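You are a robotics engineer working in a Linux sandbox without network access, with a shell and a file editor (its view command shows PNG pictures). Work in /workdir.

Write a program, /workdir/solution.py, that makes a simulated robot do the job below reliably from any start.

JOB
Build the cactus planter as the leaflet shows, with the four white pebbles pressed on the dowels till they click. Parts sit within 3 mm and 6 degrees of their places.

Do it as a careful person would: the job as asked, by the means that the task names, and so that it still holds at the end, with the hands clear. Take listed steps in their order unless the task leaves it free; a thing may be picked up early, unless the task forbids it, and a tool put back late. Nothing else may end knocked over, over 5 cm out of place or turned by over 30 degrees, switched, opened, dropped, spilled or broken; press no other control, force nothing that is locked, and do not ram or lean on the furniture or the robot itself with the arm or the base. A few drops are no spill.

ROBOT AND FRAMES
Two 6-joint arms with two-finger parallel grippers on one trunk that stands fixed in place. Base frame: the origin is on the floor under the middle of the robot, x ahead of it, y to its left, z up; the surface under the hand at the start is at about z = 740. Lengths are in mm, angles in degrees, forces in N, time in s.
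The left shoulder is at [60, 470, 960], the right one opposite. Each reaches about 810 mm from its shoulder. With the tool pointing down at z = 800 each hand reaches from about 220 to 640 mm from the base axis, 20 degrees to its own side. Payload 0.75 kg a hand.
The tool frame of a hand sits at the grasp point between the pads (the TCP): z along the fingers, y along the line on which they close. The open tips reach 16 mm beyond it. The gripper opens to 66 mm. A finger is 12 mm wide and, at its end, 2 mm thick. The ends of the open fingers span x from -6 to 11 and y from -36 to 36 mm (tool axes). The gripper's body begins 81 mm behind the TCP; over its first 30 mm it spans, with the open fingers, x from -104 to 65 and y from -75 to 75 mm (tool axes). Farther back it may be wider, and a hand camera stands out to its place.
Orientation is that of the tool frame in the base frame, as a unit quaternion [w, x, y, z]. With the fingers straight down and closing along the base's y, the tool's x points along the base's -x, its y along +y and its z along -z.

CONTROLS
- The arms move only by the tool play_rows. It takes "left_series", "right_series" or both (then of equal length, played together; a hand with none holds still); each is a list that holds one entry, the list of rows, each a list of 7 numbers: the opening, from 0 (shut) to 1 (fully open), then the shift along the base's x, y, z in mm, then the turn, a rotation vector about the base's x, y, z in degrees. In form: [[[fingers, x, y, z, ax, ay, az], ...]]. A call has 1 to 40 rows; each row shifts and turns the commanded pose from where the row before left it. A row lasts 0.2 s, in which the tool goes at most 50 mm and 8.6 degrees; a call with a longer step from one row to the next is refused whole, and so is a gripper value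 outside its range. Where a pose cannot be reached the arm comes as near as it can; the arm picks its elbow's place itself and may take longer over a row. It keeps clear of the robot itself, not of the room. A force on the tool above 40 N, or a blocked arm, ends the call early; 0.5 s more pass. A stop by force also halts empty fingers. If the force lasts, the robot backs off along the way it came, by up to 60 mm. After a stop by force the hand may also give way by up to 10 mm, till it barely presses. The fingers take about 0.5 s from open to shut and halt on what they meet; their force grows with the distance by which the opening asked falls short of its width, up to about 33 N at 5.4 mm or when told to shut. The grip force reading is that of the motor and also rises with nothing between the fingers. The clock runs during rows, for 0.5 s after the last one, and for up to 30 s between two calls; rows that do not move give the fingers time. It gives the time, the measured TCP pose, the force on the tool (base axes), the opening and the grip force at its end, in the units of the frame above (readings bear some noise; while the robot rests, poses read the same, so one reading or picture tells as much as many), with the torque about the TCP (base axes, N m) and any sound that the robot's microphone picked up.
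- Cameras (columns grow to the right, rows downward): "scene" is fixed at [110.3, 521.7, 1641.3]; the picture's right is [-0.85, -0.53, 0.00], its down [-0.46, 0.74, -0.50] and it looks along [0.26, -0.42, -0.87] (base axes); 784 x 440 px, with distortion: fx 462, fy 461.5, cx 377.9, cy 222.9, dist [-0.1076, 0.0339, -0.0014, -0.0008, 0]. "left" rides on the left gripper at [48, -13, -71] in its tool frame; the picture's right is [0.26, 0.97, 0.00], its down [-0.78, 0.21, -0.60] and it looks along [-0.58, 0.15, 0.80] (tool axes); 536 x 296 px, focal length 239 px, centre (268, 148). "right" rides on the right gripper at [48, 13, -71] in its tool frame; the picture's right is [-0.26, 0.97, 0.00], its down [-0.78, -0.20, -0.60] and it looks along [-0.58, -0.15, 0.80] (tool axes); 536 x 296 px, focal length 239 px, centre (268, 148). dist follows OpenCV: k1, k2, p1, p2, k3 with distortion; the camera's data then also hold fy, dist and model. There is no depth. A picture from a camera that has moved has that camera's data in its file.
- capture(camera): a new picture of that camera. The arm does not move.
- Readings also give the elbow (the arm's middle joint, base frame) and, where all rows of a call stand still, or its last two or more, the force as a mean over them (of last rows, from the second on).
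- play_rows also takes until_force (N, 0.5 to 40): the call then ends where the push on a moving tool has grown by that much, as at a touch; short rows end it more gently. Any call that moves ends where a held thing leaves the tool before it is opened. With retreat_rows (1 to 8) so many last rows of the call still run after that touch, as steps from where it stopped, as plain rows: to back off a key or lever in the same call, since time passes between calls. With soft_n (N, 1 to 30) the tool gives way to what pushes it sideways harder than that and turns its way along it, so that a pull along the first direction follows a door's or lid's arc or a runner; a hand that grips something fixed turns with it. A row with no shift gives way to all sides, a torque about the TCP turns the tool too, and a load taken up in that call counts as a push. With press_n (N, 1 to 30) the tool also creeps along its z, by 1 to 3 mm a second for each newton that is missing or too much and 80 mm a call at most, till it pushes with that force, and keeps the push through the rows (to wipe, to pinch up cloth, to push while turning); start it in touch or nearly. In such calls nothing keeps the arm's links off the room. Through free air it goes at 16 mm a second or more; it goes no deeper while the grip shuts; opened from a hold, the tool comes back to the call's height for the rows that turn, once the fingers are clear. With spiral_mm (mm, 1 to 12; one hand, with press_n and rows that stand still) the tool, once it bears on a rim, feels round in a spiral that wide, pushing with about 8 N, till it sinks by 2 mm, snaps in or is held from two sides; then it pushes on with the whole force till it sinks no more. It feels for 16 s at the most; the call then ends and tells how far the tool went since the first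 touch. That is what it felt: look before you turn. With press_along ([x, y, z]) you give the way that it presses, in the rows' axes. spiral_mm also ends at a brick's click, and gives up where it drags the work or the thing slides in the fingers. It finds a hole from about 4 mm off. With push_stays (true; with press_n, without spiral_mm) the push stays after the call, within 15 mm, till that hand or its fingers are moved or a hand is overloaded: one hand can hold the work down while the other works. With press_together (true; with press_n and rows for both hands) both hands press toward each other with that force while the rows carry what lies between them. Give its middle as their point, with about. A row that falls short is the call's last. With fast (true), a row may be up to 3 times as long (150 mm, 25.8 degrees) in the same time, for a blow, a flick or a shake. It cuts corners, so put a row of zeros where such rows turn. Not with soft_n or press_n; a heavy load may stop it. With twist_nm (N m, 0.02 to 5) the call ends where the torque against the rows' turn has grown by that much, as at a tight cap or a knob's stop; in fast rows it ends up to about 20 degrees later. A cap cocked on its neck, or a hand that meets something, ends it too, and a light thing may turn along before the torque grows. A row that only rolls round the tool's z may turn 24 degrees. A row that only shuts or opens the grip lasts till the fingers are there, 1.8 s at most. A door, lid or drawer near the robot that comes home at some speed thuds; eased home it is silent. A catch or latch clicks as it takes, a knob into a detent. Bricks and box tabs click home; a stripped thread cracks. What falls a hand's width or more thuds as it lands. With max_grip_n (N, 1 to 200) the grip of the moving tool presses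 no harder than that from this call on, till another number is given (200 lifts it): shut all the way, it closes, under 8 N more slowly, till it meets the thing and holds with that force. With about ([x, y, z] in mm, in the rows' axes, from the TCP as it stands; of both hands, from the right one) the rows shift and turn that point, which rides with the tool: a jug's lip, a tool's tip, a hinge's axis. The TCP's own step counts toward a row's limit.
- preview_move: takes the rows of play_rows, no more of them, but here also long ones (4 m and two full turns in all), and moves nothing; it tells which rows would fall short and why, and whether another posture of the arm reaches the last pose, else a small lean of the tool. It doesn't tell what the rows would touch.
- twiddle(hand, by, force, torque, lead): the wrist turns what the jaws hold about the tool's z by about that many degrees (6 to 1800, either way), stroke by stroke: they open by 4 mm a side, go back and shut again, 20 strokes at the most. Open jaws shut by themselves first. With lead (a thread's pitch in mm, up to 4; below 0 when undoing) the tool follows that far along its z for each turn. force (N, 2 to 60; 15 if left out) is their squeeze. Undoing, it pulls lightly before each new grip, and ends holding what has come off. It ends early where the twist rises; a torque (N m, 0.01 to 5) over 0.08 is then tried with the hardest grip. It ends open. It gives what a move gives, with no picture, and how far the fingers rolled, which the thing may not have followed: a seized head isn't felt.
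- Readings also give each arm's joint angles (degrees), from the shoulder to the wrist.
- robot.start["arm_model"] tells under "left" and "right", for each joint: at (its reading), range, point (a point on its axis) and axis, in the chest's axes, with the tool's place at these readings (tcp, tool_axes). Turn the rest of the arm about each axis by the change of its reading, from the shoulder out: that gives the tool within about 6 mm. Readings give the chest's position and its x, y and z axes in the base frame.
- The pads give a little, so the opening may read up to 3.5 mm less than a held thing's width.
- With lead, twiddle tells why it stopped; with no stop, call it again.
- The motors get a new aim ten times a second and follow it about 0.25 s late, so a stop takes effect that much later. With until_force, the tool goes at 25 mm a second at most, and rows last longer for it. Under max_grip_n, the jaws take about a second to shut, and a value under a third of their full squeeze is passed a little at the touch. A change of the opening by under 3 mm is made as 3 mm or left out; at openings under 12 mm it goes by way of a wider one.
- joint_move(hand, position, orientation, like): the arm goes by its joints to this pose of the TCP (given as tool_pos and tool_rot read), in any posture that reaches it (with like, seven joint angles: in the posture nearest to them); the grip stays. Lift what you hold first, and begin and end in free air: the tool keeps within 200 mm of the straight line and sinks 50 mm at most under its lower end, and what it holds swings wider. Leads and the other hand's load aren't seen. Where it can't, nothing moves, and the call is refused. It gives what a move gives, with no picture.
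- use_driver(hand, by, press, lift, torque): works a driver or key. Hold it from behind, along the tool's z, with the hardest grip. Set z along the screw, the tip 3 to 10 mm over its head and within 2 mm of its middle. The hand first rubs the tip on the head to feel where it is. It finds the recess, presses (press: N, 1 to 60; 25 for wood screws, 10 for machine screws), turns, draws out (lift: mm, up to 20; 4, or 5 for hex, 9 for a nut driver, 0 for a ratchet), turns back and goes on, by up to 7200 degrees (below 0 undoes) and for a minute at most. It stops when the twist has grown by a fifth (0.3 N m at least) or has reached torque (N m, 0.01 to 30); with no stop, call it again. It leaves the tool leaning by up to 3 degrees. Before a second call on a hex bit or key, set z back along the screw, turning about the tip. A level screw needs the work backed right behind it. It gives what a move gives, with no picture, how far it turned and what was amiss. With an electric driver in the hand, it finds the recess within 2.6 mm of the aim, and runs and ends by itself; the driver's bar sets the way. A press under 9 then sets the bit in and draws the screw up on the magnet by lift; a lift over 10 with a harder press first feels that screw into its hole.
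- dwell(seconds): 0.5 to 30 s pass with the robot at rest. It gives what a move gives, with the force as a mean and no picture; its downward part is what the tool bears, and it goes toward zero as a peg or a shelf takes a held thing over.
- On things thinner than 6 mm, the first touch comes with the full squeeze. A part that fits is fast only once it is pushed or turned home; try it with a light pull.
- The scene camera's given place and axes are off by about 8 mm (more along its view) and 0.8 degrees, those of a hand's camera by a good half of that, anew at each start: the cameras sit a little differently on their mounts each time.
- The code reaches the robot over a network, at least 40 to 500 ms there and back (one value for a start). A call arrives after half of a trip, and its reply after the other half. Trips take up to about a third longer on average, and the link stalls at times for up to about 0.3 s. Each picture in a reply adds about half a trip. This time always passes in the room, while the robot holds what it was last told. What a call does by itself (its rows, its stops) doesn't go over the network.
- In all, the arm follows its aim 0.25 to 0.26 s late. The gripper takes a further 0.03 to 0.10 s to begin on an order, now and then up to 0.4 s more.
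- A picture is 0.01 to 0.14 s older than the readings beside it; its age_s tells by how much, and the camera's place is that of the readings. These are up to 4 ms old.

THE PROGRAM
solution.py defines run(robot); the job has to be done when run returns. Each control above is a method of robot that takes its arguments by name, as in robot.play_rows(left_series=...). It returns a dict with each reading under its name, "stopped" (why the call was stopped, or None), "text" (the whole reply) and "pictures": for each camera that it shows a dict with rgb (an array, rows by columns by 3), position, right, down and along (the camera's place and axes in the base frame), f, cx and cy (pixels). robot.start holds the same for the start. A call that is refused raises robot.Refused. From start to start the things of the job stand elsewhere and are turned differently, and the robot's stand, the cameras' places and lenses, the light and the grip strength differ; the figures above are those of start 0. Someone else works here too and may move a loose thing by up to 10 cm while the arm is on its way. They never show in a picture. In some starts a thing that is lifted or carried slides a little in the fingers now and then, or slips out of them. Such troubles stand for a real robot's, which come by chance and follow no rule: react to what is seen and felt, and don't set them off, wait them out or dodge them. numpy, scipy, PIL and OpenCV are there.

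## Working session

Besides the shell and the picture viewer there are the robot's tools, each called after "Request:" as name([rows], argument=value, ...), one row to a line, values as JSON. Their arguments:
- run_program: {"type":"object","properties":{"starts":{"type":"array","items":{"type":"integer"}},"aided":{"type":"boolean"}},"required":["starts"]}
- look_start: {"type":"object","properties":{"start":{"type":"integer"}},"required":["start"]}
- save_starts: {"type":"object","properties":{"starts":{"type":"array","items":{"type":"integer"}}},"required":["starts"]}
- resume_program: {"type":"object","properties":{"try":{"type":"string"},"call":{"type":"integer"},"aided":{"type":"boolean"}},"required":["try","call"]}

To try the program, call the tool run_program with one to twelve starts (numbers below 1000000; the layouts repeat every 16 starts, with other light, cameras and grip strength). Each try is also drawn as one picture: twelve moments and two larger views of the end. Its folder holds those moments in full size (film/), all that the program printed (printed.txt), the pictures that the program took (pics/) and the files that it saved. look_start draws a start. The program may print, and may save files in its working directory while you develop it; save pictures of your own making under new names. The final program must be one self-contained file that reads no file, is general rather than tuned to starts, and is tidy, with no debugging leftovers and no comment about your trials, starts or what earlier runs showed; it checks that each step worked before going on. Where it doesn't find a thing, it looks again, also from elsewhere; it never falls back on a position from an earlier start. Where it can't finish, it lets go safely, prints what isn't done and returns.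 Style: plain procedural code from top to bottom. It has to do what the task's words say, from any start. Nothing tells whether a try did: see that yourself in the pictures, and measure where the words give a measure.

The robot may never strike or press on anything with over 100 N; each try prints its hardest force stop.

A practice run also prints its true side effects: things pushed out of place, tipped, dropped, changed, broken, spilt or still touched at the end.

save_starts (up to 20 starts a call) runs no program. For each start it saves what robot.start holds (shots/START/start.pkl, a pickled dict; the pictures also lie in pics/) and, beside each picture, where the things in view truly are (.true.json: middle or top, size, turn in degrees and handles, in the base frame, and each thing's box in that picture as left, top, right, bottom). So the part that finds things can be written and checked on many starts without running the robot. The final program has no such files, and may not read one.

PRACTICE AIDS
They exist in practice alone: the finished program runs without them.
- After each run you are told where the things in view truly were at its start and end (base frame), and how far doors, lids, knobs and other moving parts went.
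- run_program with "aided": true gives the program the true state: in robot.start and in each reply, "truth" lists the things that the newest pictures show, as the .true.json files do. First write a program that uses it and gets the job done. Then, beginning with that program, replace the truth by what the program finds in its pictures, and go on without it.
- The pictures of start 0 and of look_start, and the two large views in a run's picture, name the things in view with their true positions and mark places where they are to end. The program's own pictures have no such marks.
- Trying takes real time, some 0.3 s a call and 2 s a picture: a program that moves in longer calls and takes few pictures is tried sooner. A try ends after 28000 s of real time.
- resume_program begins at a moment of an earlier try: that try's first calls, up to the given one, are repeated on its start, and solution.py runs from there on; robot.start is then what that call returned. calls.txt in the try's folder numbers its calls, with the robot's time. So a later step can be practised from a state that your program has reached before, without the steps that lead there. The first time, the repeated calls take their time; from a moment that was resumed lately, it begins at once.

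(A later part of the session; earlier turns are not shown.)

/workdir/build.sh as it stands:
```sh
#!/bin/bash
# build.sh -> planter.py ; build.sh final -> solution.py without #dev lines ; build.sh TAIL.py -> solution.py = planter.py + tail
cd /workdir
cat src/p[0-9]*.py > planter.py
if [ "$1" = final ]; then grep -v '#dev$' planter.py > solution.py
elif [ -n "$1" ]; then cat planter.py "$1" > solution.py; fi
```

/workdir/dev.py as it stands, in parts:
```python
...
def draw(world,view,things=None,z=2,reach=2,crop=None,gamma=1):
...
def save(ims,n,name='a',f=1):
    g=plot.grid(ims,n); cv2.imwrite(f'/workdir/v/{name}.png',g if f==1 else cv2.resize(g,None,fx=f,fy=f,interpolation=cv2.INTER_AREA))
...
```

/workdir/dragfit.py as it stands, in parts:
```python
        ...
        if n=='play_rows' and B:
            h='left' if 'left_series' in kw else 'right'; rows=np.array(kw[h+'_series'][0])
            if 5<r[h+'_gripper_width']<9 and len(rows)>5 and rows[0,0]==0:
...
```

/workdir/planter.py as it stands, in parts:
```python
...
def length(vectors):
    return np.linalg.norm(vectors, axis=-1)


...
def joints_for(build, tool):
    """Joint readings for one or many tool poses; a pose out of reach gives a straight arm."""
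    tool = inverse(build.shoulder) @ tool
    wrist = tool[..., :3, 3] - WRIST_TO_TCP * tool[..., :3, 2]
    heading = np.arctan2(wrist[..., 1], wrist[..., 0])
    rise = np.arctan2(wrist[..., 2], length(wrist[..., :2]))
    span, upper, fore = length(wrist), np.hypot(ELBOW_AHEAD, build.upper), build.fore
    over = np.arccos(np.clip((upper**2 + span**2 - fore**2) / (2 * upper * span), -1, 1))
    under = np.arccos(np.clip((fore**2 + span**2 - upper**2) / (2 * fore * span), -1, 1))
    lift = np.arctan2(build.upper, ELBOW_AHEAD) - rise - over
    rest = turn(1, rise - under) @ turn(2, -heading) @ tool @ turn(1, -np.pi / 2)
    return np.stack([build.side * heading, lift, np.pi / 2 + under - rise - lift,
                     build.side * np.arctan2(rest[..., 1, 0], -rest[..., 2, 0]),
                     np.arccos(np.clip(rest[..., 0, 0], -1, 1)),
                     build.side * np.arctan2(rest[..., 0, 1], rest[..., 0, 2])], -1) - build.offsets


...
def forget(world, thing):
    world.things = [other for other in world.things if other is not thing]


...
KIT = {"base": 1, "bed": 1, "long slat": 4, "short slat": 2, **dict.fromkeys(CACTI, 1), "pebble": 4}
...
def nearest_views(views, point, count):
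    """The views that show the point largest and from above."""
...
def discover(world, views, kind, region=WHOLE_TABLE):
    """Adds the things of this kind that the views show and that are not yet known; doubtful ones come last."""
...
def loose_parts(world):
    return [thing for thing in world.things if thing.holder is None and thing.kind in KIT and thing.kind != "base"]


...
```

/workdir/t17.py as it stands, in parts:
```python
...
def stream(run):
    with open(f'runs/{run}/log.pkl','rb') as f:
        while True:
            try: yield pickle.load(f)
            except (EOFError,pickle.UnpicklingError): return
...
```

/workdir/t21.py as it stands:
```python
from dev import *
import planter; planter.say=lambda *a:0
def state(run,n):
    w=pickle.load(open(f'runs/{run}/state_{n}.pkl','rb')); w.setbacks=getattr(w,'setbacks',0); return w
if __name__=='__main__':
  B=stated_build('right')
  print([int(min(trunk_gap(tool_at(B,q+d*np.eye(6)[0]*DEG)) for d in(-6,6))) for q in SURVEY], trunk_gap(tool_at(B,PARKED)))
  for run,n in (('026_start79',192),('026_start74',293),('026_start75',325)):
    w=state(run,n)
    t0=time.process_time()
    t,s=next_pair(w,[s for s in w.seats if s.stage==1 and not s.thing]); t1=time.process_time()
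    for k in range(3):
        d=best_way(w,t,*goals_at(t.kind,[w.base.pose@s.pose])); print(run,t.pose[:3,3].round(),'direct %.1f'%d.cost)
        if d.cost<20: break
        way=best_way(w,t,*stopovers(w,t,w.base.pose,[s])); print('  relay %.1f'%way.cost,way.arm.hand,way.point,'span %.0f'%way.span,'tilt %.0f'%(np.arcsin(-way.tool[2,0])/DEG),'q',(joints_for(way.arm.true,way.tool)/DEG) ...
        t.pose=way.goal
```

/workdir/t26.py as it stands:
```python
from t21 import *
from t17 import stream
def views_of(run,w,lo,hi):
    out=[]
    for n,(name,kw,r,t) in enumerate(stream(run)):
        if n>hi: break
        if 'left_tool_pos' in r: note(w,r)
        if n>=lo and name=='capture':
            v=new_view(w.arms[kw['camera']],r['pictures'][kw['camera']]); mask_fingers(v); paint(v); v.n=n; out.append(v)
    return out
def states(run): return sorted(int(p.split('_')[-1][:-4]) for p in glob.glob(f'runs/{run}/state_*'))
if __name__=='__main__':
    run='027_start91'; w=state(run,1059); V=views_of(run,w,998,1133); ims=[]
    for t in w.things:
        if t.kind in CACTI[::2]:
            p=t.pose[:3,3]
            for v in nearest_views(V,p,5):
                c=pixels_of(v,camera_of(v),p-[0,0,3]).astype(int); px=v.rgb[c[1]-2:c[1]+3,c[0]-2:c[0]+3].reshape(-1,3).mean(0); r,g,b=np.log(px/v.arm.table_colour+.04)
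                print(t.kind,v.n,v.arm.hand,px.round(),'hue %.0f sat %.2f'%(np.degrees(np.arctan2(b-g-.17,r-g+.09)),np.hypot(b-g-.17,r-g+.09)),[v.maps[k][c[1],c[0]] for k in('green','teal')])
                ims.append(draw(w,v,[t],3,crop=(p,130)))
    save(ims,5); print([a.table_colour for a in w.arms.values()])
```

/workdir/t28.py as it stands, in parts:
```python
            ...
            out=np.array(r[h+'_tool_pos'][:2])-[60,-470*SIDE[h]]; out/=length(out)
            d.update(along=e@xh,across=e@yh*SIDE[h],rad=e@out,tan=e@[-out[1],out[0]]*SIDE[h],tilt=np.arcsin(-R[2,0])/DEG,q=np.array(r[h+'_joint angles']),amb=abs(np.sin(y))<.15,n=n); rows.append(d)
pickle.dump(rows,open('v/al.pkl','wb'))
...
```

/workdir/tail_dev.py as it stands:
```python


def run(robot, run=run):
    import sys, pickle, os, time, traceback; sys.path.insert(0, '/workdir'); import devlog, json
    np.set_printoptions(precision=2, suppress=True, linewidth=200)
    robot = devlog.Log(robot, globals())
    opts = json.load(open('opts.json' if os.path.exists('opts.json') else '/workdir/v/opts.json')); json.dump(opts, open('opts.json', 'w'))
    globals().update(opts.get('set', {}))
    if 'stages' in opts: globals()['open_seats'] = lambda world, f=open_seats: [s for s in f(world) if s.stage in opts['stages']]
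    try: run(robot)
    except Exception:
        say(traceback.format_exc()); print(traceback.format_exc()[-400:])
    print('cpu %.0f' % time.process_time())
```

```bash
cd /workdir && (python stub.py 5 10 3 > v/o1 2>&1 & python stub.py 11 15 0 > v/o2 2>&1; wait; cat v/o1 v/o2 | cut -c1-230); cat > t39.py <<'E'
from t26 import *
import planter as P
# discover on the survey views of a logged run
for run,lo,hi,s in(('027_start91',998,1059,1059),('027_start86',588,649,None),('027_start88',6,62,None)):
    S=states(run); w=state(run,s or [x for x in S if x>=hi][0]); V=[v for v in views_of(run,w,lo,hi)][-28:]
    if lo==6: continue
    t0=time.process_time()
    for t in loose_parts(w): forget(w,t)
    for k in KIT: discover(w,V,k)
    print(run,len(V),[(t.kind,t.pose[:3,3].round().tolist()) for t in loose_parts(w) if 'cactus' in t.kind or 'slat' in t.kind],'cpu %.0f'%(time.process_time()-t0))
E
python t39.py; ./build.sh tail_dev.py; cat v/opts.json
```

```text
5 > loL2 > shL4 > peR1 baL1  loL1 loL1 > shL1 shR0 shL1 loL2 loL1 peR1 peR1 peR1 peR0 beR1 > roR13 roL10 flR1 taR0 taL0 roL0 beL0  | wrist 209 t 1826 cpu 62 ['The planter is built.']
10 > shL1 > peR1 baL0  loL1 loL0 > shL30 shR0 shL0 loL1 loL1 > peR13 > peR5 peR0 peR3 peR0 peR0 beR0 flR2 taR1 roR1 taR0 beL1  | wrist 222 t 1701 cpu 63 ['The planter is built.']
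3 > peL0 baL0  loL1 loL0 shL1 shL1 loL1 loL1 peL2 peL0 peL0 peL0 beR2 flL7 roR3 taR0 taL0 beL0  | wrist 225 t 1431 cpu 48 ['The planter is built.']
11 > shR1 > taL4 > peR1 baR2  loL2 loL2 > shL28 shL0 shR0 loL2 loL2 > peR8 > peR7 peR0 peR1 peR0 peR0 beR0 flR1 roR1 taL0 taR0 beR0  | wrist 251 t 1773 cpu 69 ['The planter is built.']
15 > loR2 baR0  loR0 loL0 > shL26 shL1 shL0 loL2 loL0 peR2 peR1 peR0 peR0 beR0 roR2 flR1 taR0 taR0 beR1  | wrist 215 t 1509 cpu 48 ['The planter is built.']
0 baL2  loL1 loL0 shR3 shL2 loL1 loL0 peR2 peR0 peL0 peR0 beR1 > taR2 taR1 flR1 roR2 taR0 beL1  | wrist 204 t 1458 cpu 48 ['The planter is built.']
027_start91 28 [('flat cactus', [289.0, -347.0, 777.0]), ('round cactus', [379.0, -541.0, 771.0]), ('tall cactus', [354.0, 176.0, 791.0])] cpu 6
027_start86 28 [('long slat', [260.0, 22.0, 746.0]), ('flat cactus', [573.0, -119.0, 777.0]), ('round cactus', [588.0, -206.0, 770.0]), ('tall cactus', [290.0, -243.0, 783.0])] cpu 42
{"set":{"PATIENCE":2700}}
```

```bash
cd /workdir && cat > t39.py <<'E'
from t26 import *
import planter as P
P.say=lambda *a:print(*[np.round(x,2) if not isinstance(x,str) else x for x in a]) if 'rec' in a[0] else 0
run,lo,hi='027_start86',588,649
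S=states(run); w=state(run,[x for x in S if x>=hi][0]); V=[v for v in views_of(run,w,lo,hi)][-28:]
T={}
for n,(name,kw,r,t) in enumerate(stream(run)):
    if lo<=n<=hi:
        for t in r.get('truth',[]):
            if 'long' in t['name'] or 'bed' in t['name']: T[tuple(t['centre'])]=(t['name'],t['yaw'],t['tilt'])
    if n>hi: break
print(T)
for t in loose_parts(w): forget(w,t)
for k in ('bed','long slat'): discover(w,V,k)
t=w.things[-1]; ims=[draw(w,v,[t],1) for v in nearest_views(V,t.pose[:3,3],2)]
c=[k for k,v in T.items() if 'long' in v[0] and length(np.array(k[:2])-w.base.pose[:2,3])>60][0]
ims+=[v.rgb[...,::-1] for v in nearest_views(V,np.array(c),2)]; save(ims,2)
E
python t39.py
```

```text
{(451.0, -242.0, 806.0): ('long slat', -21.0, 0), (416.0, 60.0, 764.0): ('long slat', 8.0, 0), (427.0, -14.0, 764.0): ('long slat', -172.0, 0), (426.0, -14.0, 790.0): ('long slat', -172.0, 0), (457.0, -275.0, 774.0): ('gravel bed', -90.0, 0)}
  recognise bed 0.55 [ 454.39 -322.    773.7 ] 0.21
  recognise bed 0.2 [586.78 637.21 766.01] 0.04
  recognise bed 0.34 [747.5   68.01 765.89] 0.09
  recognise bed 0.31 [ 710.03 -222.18  765.96] 0.03
  recognise bed 0.38 [741.47 -29.3  765.72] 0.1
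  recognise bed 0.26 [730.93  95.41 765.95] 0.02
  recognise bed 0.31 [ 452.19 -293.08  773.87] 0.15
  recognise bed 0.18 [582.28 622.03 766.06] 0.03
  recognise long slat 0.5 [260.25  22.24 746.33] 77.23
  recognise long slat 0.2 [ 254.54 -311.87  748.28] 43.15
  recognise long slat 0.48 [260.41 291.71 747.89] 65.07
  recognise long slat 0.17 [ 432.1  -238.52  755.62] 7.05
  recognise long slat 0.18 [ 508.37 -287.54  755.83] 4.46
  recognise long slat 0.13 [283.77  48.92 751.69] 104.61
  recognise long slat 0.39 [ 526.43 -267.11  757.84] 4.03
  recognise long slat 0.1 [247.49 -87.   753.  ] 82.75
  recognise long slat 0.25 [ 455.55 -244.56  765.88] 22.6
  recognise long slat 0.32 [ 735.98 -116.22  748.24] 35.48
  recognise long slat 0.12 [241.56 250.36 747.54] 83.14
  recognise long slat 0.12 [243.33  -5.11 747.88] 2.98
  recognise long slat 0.13 [255.58  19.36 751.63] 90.95
  recognise long slat 0.4 [ 260.11 -321.43  749.77] 76.92
```

View /workdir/v/a.png

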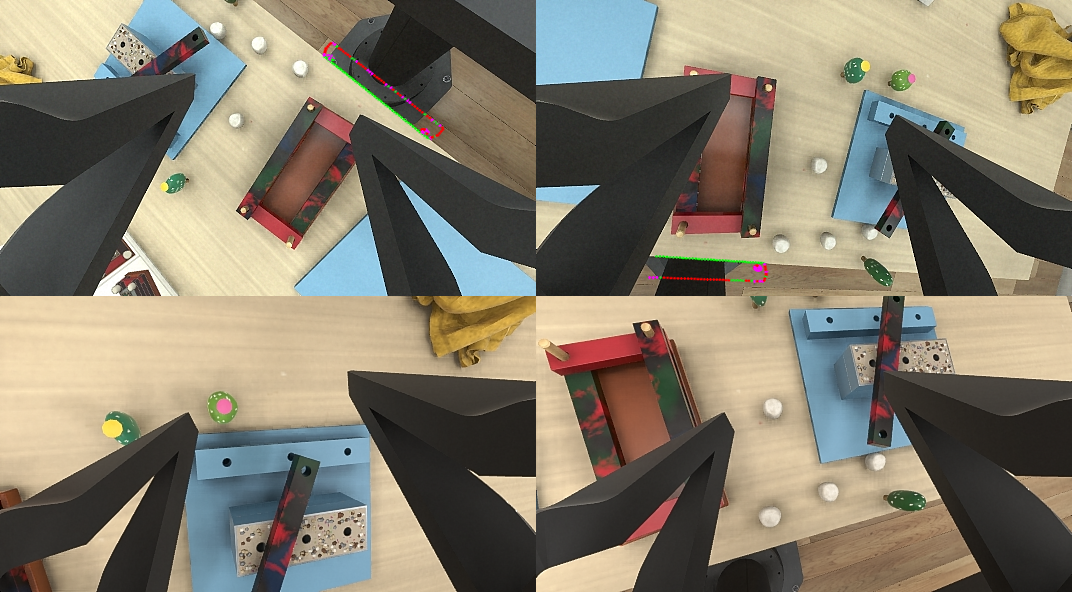

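Request:
run_program(starts=[112,97,98,99,117,102,106,107,108,109,110,111], aided=true)

```text
start 112: the program ran to its end; ended at 1781 s after 1013 calls; force stops 0; side effects: none; picture: runs/029_start112/film.png
truly, at the start (base frame, mm): planter base middle [510.0, 32.0, 774.0], turned 54.0 degrees; long slat middle [346.0, 194.0, 754.0], turned -1.0 degrees; long slat middle [393.0, 260.0, 754.0], turned 11.0 degrees; long slat middle [374.0, 362.0, 754.0], turned 11.0 degrees; long slat middle [364.0, 413.0, 754.0], turned 11.0 degrees; short slat middle [269.0, -35.0, 746.0], turned 116.0 degrees; short slat middle [529.0, 291.0, 751.0], turned 125.0 degrees; gravel bed middle [407.0, -225.0, 774.0], turned -90.0 degrees; round pebble cactus middle [481.0, -391.0, 765.0], turned -102.0 degrees; tall pebble cactus middle [304.0, -15.0, 752.0], turned 93.0 degrees; flat pebble cactus middle [255.0, -254.0, 771.0], turned -4.0 degrees; pebble finial middle [343.0, 95.0, 750.0], turned -80.0 degrees; pebble finial middle [541.0, -375.0, 750.0], turned -136.0 degrees; pebble finial middle [318.0, -321.0, 758.0], turned -172.0 degrees; pebble finial middle [466.0, -447.0, 750.0], turned 147.0 degrees; slat board middle [383.0, 311.0, 744.0], turned -79.0 degrees
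truly, at the end (base frame, mm): planter base middle [437.0, 26.0, 774.0], turned 86.0 degrees; long slat middle [399.0, 28.0, 764.0], turned -94.0 degrees; long slat middle [399.0, 28.0, 790.0], turned 86.0 degrees; long slat middle [475.0, 23.0, 790.0], turned 86.0 degrees; long slat middle [476.0, 23.0, 764.0], turned 86.0 degrees; short slat middle [432.0, -58.0, 777.0], turned -4.0 degrees; short slat middle [443.0, 109.0, 777.0], turned 176.0 degrees; gravel bed middle [439.0, 25.0, 784.0], turned -94.0 degrees; round pebble cactus middle [441.0, 70.0, 819.0], turned 93.0 degrees; tall pebble cactus middle [438.0, 25.0, 829.0], turned 99.0 degrees; flat pebble cactus middle [435.0, -22.0, 825.0], turned -94.0 degrees; pebble finial middle [480.0, 106.0, 807.0], turned -68.0 degrees; pebble finial middle [405.0, 111.0, 807.0], turned 14.0 degrees; pebble finial middle [394.0, -55.0, 807.0], turned 40.0 degrees; pebble finial middle [470.0, -60.0, 807.0], turned 117.0 degrees; cactus board middle [410.0, -225.0, 753.0], turned -90.0 degrees
Looking again, since the long slat is not where it was.
Not done: the flat cactus sits askew.
cpu 220

start 97: the program ran to its end; ended at 2599 s after 1261 calls; force stops 0; side effects: none; picture: runs/029_start97/film.png
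truly, at the start (base frame, mm): planter base middle [514.0, -107.0, 774.0], turned -88.0 degrees; long slat middle [325.0, -147.0, 746.0], turned -82.0 degrees; long slat middle [460.0, 113.0, 754.0], turned 0.0 degrees; long slat middle [460.0, 217.0, 754.0], turned 0.0 degrees; long slat middle [505.0, 280.0, 754.0], turned -16.0 degrees; short slat middle [300.0, 169.0, 746.0], turned 101.0 degrees; short slat middle [524.0, 165.0, 754.0], turned 0.0 degrees; gravel bed middle [462.0, -431.0, 774.0], turned -97.0 degrees; round pebble cactus middle [604.0, -334.0, 765.0], turned -105.0 degrees; tall pebble cactus middle [420.0, -73.0, 775.0], turned 154.0 degrees; flat pebble cactus middle [632.0, -191.0, 771.0], turned 122.0 degrees; pebble finial middle [384.0, -390.0, 758.0], turned 157.0 degrees; pebble finial middle [307.0, -376.0, 750.0], turned -158.0 degrees; pebble finial middle [391.0, -445.0, 758.0], turned -99.0 degrees; pebble finial middle [617.0, -275.0, 750.0], turned 20.0 degrees; slat board middle [460.0, 165.0, 744.0], turned -90.0 degrees
truly, at the end (base frame, mm): planter base middle [430.0, -73.0, 774.0], turned -29.0 degrees; long slat middle [412.0, -106.0, 764.0], turned -29.0 degrees; long slat middle [412.0, -107.0, 790.0], turned 152.0 degrees; long slat middle [449.0, -39.0, 790.0], turned 151.0 degrees; short slat middle [503.0, -112.0, 777.0], turned -118.0 degrees; short slat middle [357.0, -33.0, 777.0], turned -119.0 degrees; gravel bed middle [430.0, -73.0, 784.0], turned -29.0 degrees; round pebble cactus middle [390.0, -52.0, 819.0], turned 154.0 degrees; tall pebble cactus middle [431.0, -73.0, 829.0], turned -30.0 degrees; flat pebble cactus middle [472.0, -95.0, 825.0], turned -30.0 degrees; pebble finial middle [338.0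, -66.0, 807.0], turned -49.0 degrees; pebble finial middle [375.0, 0.0, 807.0], turned 117.0 degrees; pebble finial middle [484.0, -146.0, 807.0], turned -2.0 degrees; pebble finial middle [521.0, -80.0, 807.0], turned 58.0 degrees; slat board middle [460.0, 165.0, 744.0], turned -90.0 degrees; leaflet middle [775.0, -113.0, 873.0], turned -92.0 degrees
Looking again, since the left arm stopped: the held thing left the tool.
Looking again, since the right arm stopped: the held thing left the tool.
Looking again, since the right arm stopped: the held thing left the tool.
The planter is built.
cpu 251

start 98: the program ran to its end; ended at 1591 s after 862 calls; force stops 0; side effects: none; picture: runs/029_start98/film.png
truly, at the start (base frame, mm): planter base middle [512.0, -11.0, 774.0], turned -86.0 degrees; long slat middle [393.0, 41.0, 751.0], turned -97.0 degrees; long slat middle [460.0, 213.0, 754.0], turned 0.0 degrees; long slat middle [460.0, 317.0, 754.0], turned 0.0 degrees; long slat middle [460.0, 369.0, 754.0], turned 0.0 degrees; short slat middle [318.0, 136.0, 746.0], turned 88.0 degrees; short slat middle [600.0, 248.0, 751.0], turned -64.0 degrees; gravel bed middle [431.0, -265.0, 774.0], turned -91.0 degrees; round pebble cactus middle [535.0, -399.0, 765.0], turned -89.0 degrees; tall pebble cactus middle [492.0, -170.0, 785.0], turned 30.0 degrees; flat pebble cactus middle [610.0, 1.0, 771.0], turned 143.0 degrees; pebble finial middle [578.0, -161.0, 750.0], turned 150.0 degrees; pebble finial middle [305.0, -35.0, 750.0], turned 91.0 degrees; pebble finial middle [404.0, -157.0, 758.0], turned 163.0 degrees; pebble finial middle [349.0, -178.0, 758.0], turned -171.0 degrees; slat board middle [460.0, 265.0, 744.0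], turned -90.0 degrees
truly, at the end (base frame, mm): planter base middle [411.0, -10.0, 774.0], turned -53.0 degrees; long slat middle [442.0, 13.0, 790.0], turned 127.0 degrees; long slat middle [442.0, 13.0, 764.0], turned -53.0 degrees; long slat middle [380.0, -33.0, 790.0], turned -53.0 degrees; long slat middle [380.0, -32.0, 764.0], turned -54.0 degrees; short slat middle [461.0, -76.0, 777.0], turned 37.0 degrees; short slat middle [361.0, 57.0, 777.0], turned -144.0 degrees; gravel bed middle [412.0, -10.0, 784.0], turned -53.0 degrees; round pebble cactus middle [385.0, 27.0, 819.0], turned 127.0 degrees; tall pebble cactus middle [412.0, -9.0, 829.0], turned 125.0 degrees; flat pebble cactus middle [440.0, -46.0, 825.0], turned 127.0 degrees; pebble finial middle [491.0, -54.0, 807.0], turned 127.0 degrees; pebble finial middle [391.0, 79.0, 807.0], turned -37.0 degrees; pebble finial middle [330.0, 34.0, 807.0], turned -96.0 degrees; pebble finial middle [430.0, -99.0, 807.0], turned -175.0 degrees; cactus board middle [434.0, -265.0, 753.0], turned -91.0 degrees
The planter is built.
cpu 146

start 99: the program ran to its end; ended at 2047 s after 1079 calls; force stops 0; side effects: none; picture: runs/029_start99/film.png
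truly, at the start (base frame, mm): planter base middle [553.0, 133.0, 774.0], turned 166.0 degrees; long slat middle [460.0, 261.0, 754.0], turned 0.0 degrees; long slat middle [460.0, 313.0, 754.0], turned 0.0 degrees; long slat middle [460.0, 417.0, 754.0], turned 0.0 degrees; long slat middle [460.0, 469.0, 754.0], turned 0.0 degrees; short slat middle [396.0, 365.0, 754.0], turned 0.0 degrees; short slat middle [308.0, 280.0, 746.0], turned 88.0 degrees; gravel bed middle [479.0, -144.0, 774.0], turned -85.0 degrees; round pebble cactus middle [372.0, -231.0, 765.0], turned -140.0 degrees; flat pebble cactus middle [581.0, -10.0, 771.0], turned -79.0 degrees; pebble finial middle [374.0, 126.0, 750.0], turned -24.0 degrees; pebble finial middle [499.0, 25.0, 750.0], turned 33.0 degrees; pebble finial middle [347.0, 193.0, 750.0], turned -152.0 degrees; pebble finial middle [319.0, -8.0, 750.0], turned -165.0 degrees; slat board middle [460.0, 365.0, 744.0], turned -90.0 degrees; cactus board middle [482.0, -144.0, 753.0], turned -85.0 degrees
truly, at the end (base frame, mm): planter base middle [394.0, 111.0, 774.0], turned -145.0 degrees; long slat middle [416.0, 79.0, 790.0], turned 35.0 degrees; long slat middle [373.0, 142.0, 764.0], turned -145.0 degrees; long slat middle [416.0, 79.0, 764.0], turned 35.0 degrees; long slat middle [372.0, 141.0, 790.0], turned 35.0 degrees; short slat middle [462.0, 157.0, 777.0], turned -55.0 degrees; short slat middle [326.0, 63.0, 777.0], turned 125.0 degrees; gravel bed middle [395.0, 111.0, 784.0], turned -145.0 degrees; round pebble cactus middle [432.0, 137.0, 819.0], turned 32.0 degrees; tall pebble cactus middle [397.0, 111.0, 829.0], turned 30.0 degrees; flat pebble cactus middle [359.0, 86.0, 825.0], turned 39.0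 degrees; pebble finial middle [484.0, 127.0, 807.0], turned 161.0 degrees; pebble finial middle [348.0, 32.0, 807.0], turned -80.0 degrees; pebble finial middle [441.0, 190.0, 807.0], turned -166.0 degrees; pebble finial middle [305.0, 94.0, 807.0], turned 126.0 degrees; cactus board middle [482.0, -144.0, 753.0], turned -85.0 degrees
Looking again, since the base is not where it was.
The planter is built.
cpu 205

start 117: the program ran to its end; ended at 2306 s after 1191 calls; force stops 0; side effects: none; picture: runs/029_start117/film.png
truly, at the start (base frame, mm): planter base middle [577.0, -27.0, 774.0], turned -94.0 degrees; long slat middle [406.0, 79.0, 752.0], turned 124.0 degrees; long slat middle [463.0, 212.0, 754.0], turned 4.0 degrees; long slat middle [455.0, 316.0, 754.0], turned 4.0 degrees; long slat middle [451.0, 368.0, 754.0], turned 4.0 degrees; short slat middle [468.0, 471.0, 746.0], turned 135.0 degrees; short slat middle [548.0, 129.0, 753.0], turned -143.0 degrees; gravel bed middle [457.0, -275.0, 774.0], turned -90.0 degrees; round pebble cactus middle [384.0, -193.0, 766.0], turned 27.0 degrees; tall pebble cactus middle [352.0, -71.0, 775.0], turned -173.0 degrees; flat pebble cactus middle [586.0, -357.0, 771.0], turned 163.0 degrees; pebble finial middle [363.0, -482.0, 750.0], turned 179.0 degrees; pebble finial middle [623.0, -430.0, 750.0], turned 19.0 degrees; pebble finial middle [438.0, -460.0, 750.0], turned 111.0 degrees; pebble finial middle [430.0, -48.0, 750.0], turned 117.0 degrees; cactus board middle [460.0, -275.0, 753.0], turned -90.0 degrees
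truly, at the end (base frame, mm): planter base middle [421.0, -18.0, 774.0], turned -51.0 degrees; long slat middle [392.0, -42.0, 764.0], turned 129.0 degrees; long slat middle [451.0, 6.0, 764.0], turned -51.0 degrees; long slat middle [391.0, -41.0, 790.0], turned -51.0 degrees; long slat middle [451.0, 7.0, 790.0], turned -51.0 degrees; short slat middle [474.0, -82.0, 777.0], turned -142.0 degrees; gravel bed middle [421.0, -16.0, 784.0], turned 129.0 degrees; round pebble cactus middle [392.0, 19.0, 819.0], turned 132.0 degrees; tall pebble cactus middle [422.0, -17.0, 829.0], turned -58.0 degrees; flat pebble cactus middle [451.0, -52.0, 825.0], turned -53.0 degrees; pebble finial middle [339.0, 23.0, 807.0], turned 15.0 degrees; pebble finial middle [444.0, -106.0, 807.0], turned 168.0 degrees; pebble finial middle [503.0, -58.0, 807.0], turned -54.0 degrees; cactus board middle [460.0, -275.0, 753.0], turned -90.0 degrees; slat board middle [459.0, 264.0, 744.0], turned -86.0 degrees; leaflet middle [847.0, -4.0, 873.0], turned -75.0 degrees
Looking again, since the left arm stopped: the held thing left the tool.
Letting go, since the right arm stopped: it could not go that far.
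The planter is built.
cpu 242

start 102: the program ran to its end; ended at 2736 s after 1507 calls; force stops 0; side effects: none; picture: runs/029_start102/film.png
truly, at the start (base frame, mm): planter base middle [572.0, 7.0, 774.0], turned 30.0 degrees; long slat middle [379.0, 67.0, 751.0], turned -58.0 degrees; long slat middle [448.0, 210.0, 754.0], turned 1.0 degrees; long slat middle [446.0, 314.0, 754.0], turned 1.0 degrees; long slat middle [446.0, 366.0, 754.0], turned 1.0 degrees; short slat middle [319.0, 306.0, 753.0], turned 75.0 degrees; short slat middle [667.0, 195.0, 746.0], turned -52.0 degrees; gravel bed middle [457.0, -275.0, 774.0], turned -90.0 degrees; round pebble cactus middle [591.0, -204.0, 765.0], turned -164.0 degrees; tall pebble cactus middle [293.0, -242.0, 775.0], turned -49.0 degrees; flat pebble cactus middle [574.0, -117.0, 771.0], turned -156.0 degrees; pebble finial middle [344.0, -232.0, 751.0], turned 129.0 degrees; pebble finial middle [426.0, -64.0, 750.0], turned -166.0 degrees; pebble finial middle [320.0, -160.0, 750.0], turned 18.0 degrees; pebble finial middle [308.0, -84.0, 750.0], turned -102.0 degrees; cactus board middle [460.0, -275.0, 753.0], turned -90.0 degrees
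truly, at the end (base frame, mm): planter base middle [414.0, 39.0, 774.0], turned 14.0 degrees; long slat middle [404.0, 77.0, 790.0], turned -166.0 degrees; long slat middle [405.0, 77.0, 764.0], turned 14.0 degrees; long slat middle [423.0, 2.0, 790.0], turned -166.0 degrees; long slat middle [424.0, 2.0, 764.0], turned -166.0 degrees; short slat middle [333.0, 18.0, 777.0], turned -76.0 degrees; short slat middle [495.0, 59.0, 777.0], turned -76.0 degrees; gravel bed middle [413.0, 41.0, 784.0], turned -166.0 degrees; round pebble cactus middle [457.0, 52.0, 819.0], turned -167.0 degrees; tall pebble cactus middle [413.0, 42.0, 829.0], turned -166.0 degrees; flat pebble cactus middle [368.0, 31.0, 825.0], turned -168.0 degrees; pebble finial middle [504.0, 22.0, 807.0], turned -168.0 degrees; pebble finial middle [342.0, -18.0, 807.0], turned -54.0 degrees; pebble finial middle [485.0, 96.0, 807.0], turned -164.0 degrees; cactus board middle [461.0, -275.0, 753.0], turned -90.0 degrees; slat board middle [447.0, 262.0, 744.0], turned -89.0 degrees
Looking again, since the right arm stopped: the held thing left the tool.
Looking again, since the left arm stopped: it could not go that far.
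Looking again, since the planter is not where it was.
Looking again, since a flat cactus is not to be seen.
Looking again, since a flat cactus is not to be seen.
Looking again, since a flat cactus is not to be seen.
Letting go, since the right arm stopped: it could not go that far.
Not done: the bed sits askew.
Not done: a flat cactus is not in its place.
cpu 252

start 106: the program ran to its end; ended at 1876 s after 992 calls; force stops 0; side effects: none; picture: runs/029_start106/film.png
truly, at the start (base frame, mm): planter base middle [522.0, -24.0, 774.0], turned -91.0 degrees; long slat middle [469.0, 135.0, 754.0], turned 0.0 degrees; long slat middle [463.0, 223.0, 754.0], turned 173.0 degrees; long slat middle [471.0, 291.0, 754.0], turned 0.0 degrees; long slat middle [439.0, 357.0, 754.0], turned -167.0 degrees; short slat middle [394.0, 67.0, 746.0], turned 167.0 degrees; short slat middle [638.0, 109.0, 746.0], turned 83.0 degrees; gravel bed middle [483.0, -282.0, 774.0], turned -95.0 degrees; round pebble cactus middle [566.0, -435.0, 765.0], turned 179.0 degrees; tall pebble cactus middle [330.0, -342.0, 775.0], turned 16.0 degrees; flat pebble cactus middle [300.0, -258.0, 771.0], turned 36.0 degrees; pebble finial middle [628.0, -70.0, 750.0], turned 140.0 degrees; pebble finial middle [342.0, -72.0, 750.0], turned -11.0 degrees; pebble finial middle [534.0, -147.0, 751.0], turned 9.0 degrees; pebble finial middle [435.0, -11.0, 750.0], turned 178.0 degrees; slat board middle [470.0, 239.0, 744.0], turned -90.0 degrees
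truly, at the end (base frame, mm): planter base middle [418.0, -17.0, 774.0], turned -48.0 degrees; long slat middle [447.0, 9.0, 764.0], turned -48.0 degrees; long slat middle [390.0, -43.0, 764.0], turned 132.0 degrees; long slat middle [390.0, -42.0, 790.0], turned -48.0 degrees; long slat middle [447.0, 9.0, 790.0], turned 132.0 degrees; short slat middle [363.0, 46.0, 777.0], turned -138.0 degrees; gravel bed middle [419.0, -18.0, 784.0], turned 132.0 degrees; round pebble cactus middle [388.0, 16.0, 819.0], turned -42.0 degrees; tall pebble cactus middle [421.0, -19.0, 829.0], turned -48.0 degrees; flat pebble cactus middle [449.0, -51.0, 825.0], turned 132.0 degrees; pebble finial middle [502.0, -53.0, 807.0], turned 171.0 degrees; pebble finial middle [391.0, 70.0, 807.0], turned 50.0 degrees; pebble finial middle [335.0, 19.0, 807.0], turned 144.0 degrees; pebble finial middle [446.0, -104.0, 807.0], turned 157.0 degrees; slat board middle [470.0, 239.0, 744.0], turned -90.0 degrees; cactus board middle [486.0, -282.0, 753.0], turned -94.0 degrees
Looking again, since the pebble was not gripped.
The planter is built.
cpu 213

start 107: the program ran to its end; ended at 2234 s after 1130 calls; force stops 0; side effects: none; picture: runs/029_start107/film.png
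truly, at the start (base frame, mm): planter base middle [562.0, -104.0, 774.0], turned 0.0 degrees; long slat middle [447.0, 68.0, 754.0], turned -2.0 degrees; long slat middle [448.0, 120.0, 754.0], turned -2.0 degrees; long slat middle [452.0, 224.0, 754.0], turned -2.0 degrees; long slat middle [454.0, 276.0, 754.0], turned -2.0 degrees; short slat middle [654.0, 82.0, 746.0], turned 114.0 degrees; short slat middle [425.0, -163.0, 746.0], turned -98.0 degrees; gravel bed middle [462.0, -317.0, 774.0], turned -94.0 degrees; round pebble cactus middle [382.0, -539.0, 765.0], turned 4.0 degrees; tall pebble cactus middle [418.0, -12.0, 775.0], turned 97.0 degrees; flat pebble cactus middle [292.0, -346.0, 771.0], turned 175.0 degrees; pebble finial middle [606.0, -295.0, 750.0], turned 60.0 degrees; pebble finial middle [351.0, -30.0, 750.0], turned -143.0 degrees; pebble finial middle [296.0, -402.0, 750.0], turned -176.0 degrees; pebble finial middle [626.0, -518.0, 750.0], turned -69.0 degrees; slat board middle [450.0, 172.0, 744.0], turned -92.0 degrees
truly, at the end (base frame, mm): planter base middle [423.0, -78.0, 774.0], turned -44.0 degrees; long slat middle [396.0, -105.0, 764.0], turned -44.0 degrees; long slat middle [450.0, -51.0, 764.0], turned -44.0 degrees; long slat middle [450.0, -51.0, 790.0], turned 136.0 degrees; long slat middle [396.0, -106.0, 790.0], turned 136.0 degrees; short slat middle [364.0, -21.0, 777.0], turned 46.0 degrees; short slat middle [482.0, -137.0, 777.0], turned 46.0 degrees; gravel bed middle [423.0, -78.0, 784.0], turned -44.0 degrees; round pebble cactus middle [391.0, -45.0, 819.0], turned -46.0 degrees; tall pebble cactus middle [423.0, -78.0, 829.0], turned 132.0 degrees; flat pebble cactus middle [457.0, -111.0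, 825.0], turned -46.0 degrees; pebble finial middle [390.0, 7.0, 807.0], turned 92.0 degrees; pebble finial middle [456.0, -164.0, 807.0], turned 98.0 degrees; pebble finial middle [337.0, -47.0, 807.0], turned 90.0 degrees; pebble finial middle [508.0, -109.0, 807.0], turned -21.0 degrees; slat board middle [450.0, 172.0, 744.0], turned -92.0 degrees
The planter is built.
cpu 213

start 108: the program ran to its end; ended at 1571 s after 923 calls; force stops 0; side effects: none; picture: runs/029_start108/film.png
truly, at the start (base frame, mm): planter base middle [531.0, -153.0, 774.0], turned -178.0 degrees; long slat middle [558.0, -29.0, 746.0], turned 174.0 degrees; long slat middle [447.0, 117.0, 754.0], turned 9.0 degrees; long slat middle [431.0, 219.0, 754.0], turned 9.0 degrees; long slat middle [423.0, 271.0, 754.0], turned 9.0 degrees; short slat middle [316.0, 32.0, 751.0], turned -112.0 degrees; short slat middle [582.0, 96.0, 752.0], turned -72.0 degrees; gravel bed middle [452.0, -420.0, 774.0], turned -90.0 degrees; round pebble cactus middle [588.0, -412.0, 765.0], turned -165.0 degrees; tall pebble cactus middle [337.0, -524.0, 775.0], turned -8.0 degrees; flat pebble cactus middle [545.0, -317.0, 781.0], turned -112.0 degrees; pebble finial middle [397.0, -179.0, 750.0], turned -114.0 degrees; pebble finial middle [395.0, -74.0, 750.0], turned -158.0 degrees; pebble finial middle [337.0, -274.0, 750.0], turned -100.0 degrees; pebble finial middle [523.0, -262.0, 750.0], turned -108.0 degrees; slat board middle [439.0, 168.0, 744.0], turned -81.0 degrees
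truly, at the end (base frame, mm): planter base middle [410.0, -96.0, 774.0], turned 141.0 degrees; long slat middle [385.0, -126.0, 790.0], turned -39.0 degrees; long slat middle [434.0, -67.0, 790.0], turned -39.0 degrees; long slat middle [386.0, -126.0, 764.0], turned 141.0 degrees; short slat middle [474.0, -148.0, 777.0], turned -129.0 degrees; short slat middle [346.0, -44.0, 777.0], turned -129.0 degrees; gravel bed middle [408.0, -98.0, 784.0], turned -39.0 degrees; round pebble cactus middle [373.0, -70.0, 819.0], turned 143.0 degrees; tall pebble cactus middle [408.0, -98.0, 829.0], turned 137.0 degrees; flat pebble cactus middle [443.0, -127.0, 825.0], turned 139.0 degrees; pebble finial middle [321.0, -74.0, 807.0], turned 92.0 degrees; pebble finial middle [450.0, -178.0, 807.0], turned -39.0 degrees; pebble finial middle [498.0, -119.0, 807.0], turned 96.0 degrees; pebble finial middle [369.0, -14.0, 807.0], turned -26.0 degrees; slat board middle [439.0, 168.0, 744.0], turned -81.0 degrees; cactus board middle [455.0, -420.0, 753.0], turned -90.0 degrees
The planter is built.
cpu 159

start 109: the program ran to its end; ended at 1970 s after 1095 calls; force stops 0; side effects: none; picture: runs/029_start109/film.png
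truly, at the start (base frame, mm): planter base middle [501.0, 12.0, 774.0], turned 96.0 degrees; long slat middle [364.0, 226.0, 754.0], turned 180.0 degrees; long slat middle [412.0, 268.0, 754.0], turned 2.0 degrees; long slat middle [408.0, 372.0, 754.0], turned 2.0 degrees; long slat middle [357.0, 457.0, 753.0], turned -13.0 degrees; short slat middle [312.0, 141.0, 746.0], turned 2.0 degrees; short slat middle [579.0, 239.0, 746.0], turned -109.0 degrees; gravel bed middle [405.0, -270.0, 774.0], turned 81.0 degrees; round pebble cactus middle [571.0, -140.0, 765.0], turned 129.0 degrees; tall pebble cactus middle [347.0, -387.0, 775.0], turned 51.0 degrees; flat pebble cactus middle [279.0, -314.0, 771.0], turned -136.0 degrees; pebble finial middle [364.0, 80.0, 750.0], turned -23.0 degrees; pebble finial middle [268.0, -436.0, 750.0], turned -75.0 degrees; pebble finial middle [608.0, -74.0, 750.0], turned 5.0 degrees; slat board middle [410.0, 320.0, 744.0], turned -88.0 degrees; cactus board middle [410.0, -225.0, 753.0], turned -90.0 degrees
truly, at the end (base frame, mm): planter base middle [413.0, 23.0, 774.0], turned 72.0 degrees; long slat middle [449.0, 11.0, 790.0], turned -108.0 degrees; long slat middle [377.0, 36.0, 790.0], turned -108.0 degrees; long slat middle [376.0, 35.0, 764.0], turned 72.0 degrees; long slat middle [449.0, 11.0, 764.0], turned 72.0 degrees; short slat middle [439.0, 103.0, 777.0], turned 162.0 degrees; short slat middle [387.0, -56.0, 777.0], turned -18.0 degrees; gravel bed middle [413.0, 23.0, 784.0], turned 72.0 degrees; round pebble cactus middle [428.0, 66.0, 819.0], turned 60.0 degrees; tall pebble cactus middle [413.0, 22.0, 829.0], turned -108.0 degrees; flat pebble cactus middle [399.0, -21.0, 825.0], turned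 -109.0 degrees; pebble finial middle [474.0, 90.0, 807.0], turned -9.0 degrees; pebble finial middle [403.0, 114.0, 807.0], turned -179.0 degrees; pebble finial middle [424.0, -68.0, 807.0], turned 133.0 degrees; pebble finial middle [351.0, -44.0, 807.0], turned 21.0 degrees; cactus board middle [410.0, -225.0, 753.0], turned -90.0 degrees
Looking again, since the right arm stopped: the held thing left the tool.
The planter is built.
cpu 182

start 110: the program ran to its end; ended at 2372 s after 1281 calls; force stops 0; side effects: none; picture: runs/029_start110/film.png
truly, at the start (base frame, mm): planter base middle [415.0, -73.0, 774.0], turned 171.0 degrees; long slat middle [410.0, 111.0, 754.0], turned 0.0 degrees; long slat middle [410.0, 163.0, 754.0], turned 0.0 degrees; long slat middle [410.0, 267.0, 754.0], turned 0.0 degrees; long slat middle [359.0, 317.0, 754.0], turned 179.0 degrees; short slat middle [343.0, 29.0, 746.0], turned -175.0 degrees; short slat middle [371.0, 397.0, 746.0], turned 177.0 degrees; gravel bed middle [410.0, -329.0, 774.0], turned -95.0 degrees; round pebble cactus middle [335.0, -198.0, 765.0], turned 142.0 degrees; tall pebble cactus middle [566.0, -46.0, 775.0], turned 132.0 degrees; flat pebble cactus middle [521.0, -457.0, 771.0], turned -180.0 degrees; pebble finial middle [423.0, -522.0, 750.0], turned 93.0 degrees; pebble finial middle [326.0, -387.0, 758.0], turned 84.0 degrees; pebble finial middle [270.0, -142.0, 750.0], turned -15.0 degrees; pebble finial middle [332.0, -253.0, 758.0], turned -21.0 degrees; slat board middle [410.0, 215.0, 744.0], turned -90.0 degrees
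truly, at the end (base frame, mm): planter base middle [414.0, -25.0, 774.0], turned 141.0 degrees; long slat middle [439.0, 5.0, 764.0], turned -39.0 degrees; long slat middle [391.0, -54.0, 764.0], turned 141.0 degrees; long slat middle [438.0, 6.0, 790.0], turned -39.0 degrees; long slat middle [391.0, -54.0, 790.0], turned -39.0 degrees; short slat middle [478.0, -76.0, 777.0], turned 51.0 degrees; short slat middle [349.0, 28.0, 777.0], turned -129.0 degrees; gravel bed middle [414.0, -25.0, 784.0], turned -39.0 degrees; round pebble cactus middle [379.0, 4.0, 819.0], turned 140.0 degrees; tall pebble cactus middle [414.0, -25.0, 829.0], turned 139.0 degrees; flat pebble cactus middle [449.0, -53.0, 825.0], turned 140.0 degrees; pebble finial middle [454.0, -106.0, 807.0], turned -44.0 degrees; pebble finial middle [502.0, -47.0, 807.0], turned -116.0 degrees; pebble finial middle [326.0, -3.0, 807.0], turned 82.0 degrees; pebble finial middle [373.0, 56.0, 807.0], turned 97.0 degrees; slat board middle [410.0, 215.0, 744.0], turned -90.0 degrees
Looking again, since the left arm stopped: the held thing left the tool.
Looking again, since the short slat is not where it was.
The planter is built.
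cpu 218

start 111: the program ran to its end; ended at 2389 s after 1252 calls; force stops 0; side effects: none; picture: runs/029_start111/film.png
truly, at the start (base frame, mm): planter base middle [521.0, 12.0, 774.0], turned 12.0 degrees; long slat middle [323.0, -28.0, 746.0], turned -79.0 degrees; long slat middle [465.0, 210.0, 754.0], turned -6.0 degrees; long slat middle [476.0, 313.0, 754.0], turned -6.0 degrees; long slat middle [444.0, 409.0, 752.0], turned -173.0 degrees; short slat middle [369.0, 156.0, 754.0], turned 28.0 degrees; short slat middle [601.0, 245.0, 751.0], turned 86.0 degrees; gravel bed middle [457.0, -275.0, 774.0], turned -90.0 degrees; round pebble cactus middle [330.0, -377.0, 765.0], turned 138.0 degrees; tall pebble cactus middle [622.0, -116.0, 775.0], turned 26.0 degrees; flat pebble cactus middle [402.0, -437.0, 771.0], turned -177.0 degrees; pebble finial middle [315.0, -293.0, 750.0], turned 20.0 degrees; pebble finial middle [527.0, -462.0, 750.0], turned 154.0 degrees; pebble finial middle [558.0, -142.0, 750.0], turned -11.0 degrees; pebble finial middle [385.0, -93.0, 750.0], turned 67.0 degrees; slat board middle [471.0, 261.0, 744.0], turned -96.0 degrees
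truly, at the end (base frame, mm): planter base middle [413.0, 5.0, 774.0], turned -2.0 degrees; long slat middle [412.0, -33.0, 764.0], turned 178.0 degrees; long slat middle [415.0, 43.0, 790.0], turned -2.0 degrees; long slat middle [412.0, -33.0, 790.0], turned 178.0 degrees; long slat middle [415.0, 43.0, 764.0], turned -2.0 degrees; short slat middle [330.0, 8.0, 777.0], turned 88.0 degrees; short slat middle [496.0, 3.0, 777.0], turned 88.0 degrees; gravel bed middle [413.0, 5.0, 784.0], turned 178.0 degrees; round pebble cactus middle [367.0, 8.0, 819.0], turned -5.0 degrees; tall pebble cactus middle [414.0, 5.0, 829.0], turned -3.0 degrees; flat pebble cactus middle [461.0, 4.0, 825.0], turned -3.0 degrees; pebble finial middle [329.0, -30.0, 807.0], turned 158.0 degrees; pebble finial middle [332.0, 46.0, 807.0], turned 164.0 degrees; pebble finial middle [494.0, -36.0, 807.0], turned 0.0 degrees; pebble finial middle [497.0, 40.0, 807.0], turned 18.0 degrees; cactus board middle [460.0, -275.0, 753.0], turned -90.0 degrees
Looking again, since a pebble did not click.
Letting go, since the right arm stopped: it could not go that far.
The planter is built.
cpu 228
```

```bash
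cd /workdir; cat > t40.py <<'E'
from t26 import *
import sys
for run in sys.argv[1:]:
    prev=None
    for n,(name,kw,r,t) in enumerate(stream(run)):
        if 'could not go that far' in r.get('text',''):
            h='left' if 'left_series' in kw else 'right'; i=r['text'].find('out of reach')
            print(run,n,h,r['text'][max(i-60,0):i+330].replace('\n',' ')); print('   before',np.round(prev[h+'_joint angles']),'after',np.round(r[h+'_joint angles']),np.round(r[h+'_tool_pos']))
        if 'left_tool_pos' in r: prev=r
E
python t40.py 029_start117 029_start102 029_start111 | cut -c1-480; grep -E 'flat|TROUBLE|HEARD|survey' runs/029_start102/dev.txt | tail -42 | sed 's/  */ /g' | cut -c1-125
```

```text
 recognise flat cactus 0.87 [ 577.93 -119.81 776.13] 0.22
survey 67 emptied [] missing []
HEARD snap
HEARD snap
HEARD snap
HEARD snap
TROUBLE 732 the right arm stopped: the held thing left the tool
 recognise flat cactus 0.9 [ 577.88 -119.26 776.3 ] 0.12
survey 797 emptied [] missing []
 recognise flat cactus 0.87 [ 577.26 -119.57 776.55] 0.46
take flat cactus right cost 0.47
 fit 904 flat cactus [235.08 0.79] [-0.01 -0.02 0.99 0.1 -0.35 0.03] [0.79 0.79]
 fit 906 flat cactus [230.85 0.86] [-0.01 -0.01 0.17 0.03 0. 0.02] [0.86 0.86]
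 fit 910 flat cactus [274.09 0.91] [ 0.44 0.32 1.1 -0.34 0.48 -0.19] [0.91 0.91]
 > gripped 910 flat cactus true-mine [-1. -0.7 1.7] z 772.0 tilt 1 /1 dyaw -2 
 hold flat cactus 274.09 0.95
 hold flat cactus 274.09 0.93
 hold flat cactus 274.1 0.97
 > aligned 922 flat cactus true-mine [-0.8 1. 0.1] z 843.0 tilt 1 /1 dyaw -2 
 hold flat cactus 236.45 0.93
 hold flat cactus 236.45 0.88
 > SEATED 937 flat cactus true-mine [-0.2 -0.1 0.8] z 825.0 tilt 0 /0 dyaw -2 
 there flat cactus 239.99 0.89
 there flat cactus 0.0 0.0
 there? close flat cactus 705.33 0.86
 > CHECKED 944 flat cactus true-mine [ 0.2 -0.4 0.7] z 825.0 tilt 0 /1 dyaw -1 
TROUBLE 982 the left arm stopped: it could not go that far
 there flat cactus 892.6 0.85
survey 1050 emptied ['round cactus'] missing []
TROUBLE 1239 the planter is not where it was
 there flat cactus 858.5 0.29
 there? close flat cactus 683.03 0.36
survey 1313 emptied ['flat cactus'] missing ['flat cactus']
TROUBLE 1313 a flat cactus is not to be seen
 recognise flat cactus 0.35 [737.7 -51.09 776.65] 0.2
survey 1375 emptied [] missing ['flat cactus']
TROUBLE 1375 a flat cactus is not to be seen
 recognise flat cactus 0.3 [736.27 -50.29 754.47] 88.99
survey 1437 emptied [] missing ['flat cactus']
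TROUBLE 1437 a flat cactus is not to be seen
 recognise flat cactus 0.37 [740.28 -50.15 754.76] 89.97
survey 1499 emptied [] missing ['flat cactus']
```

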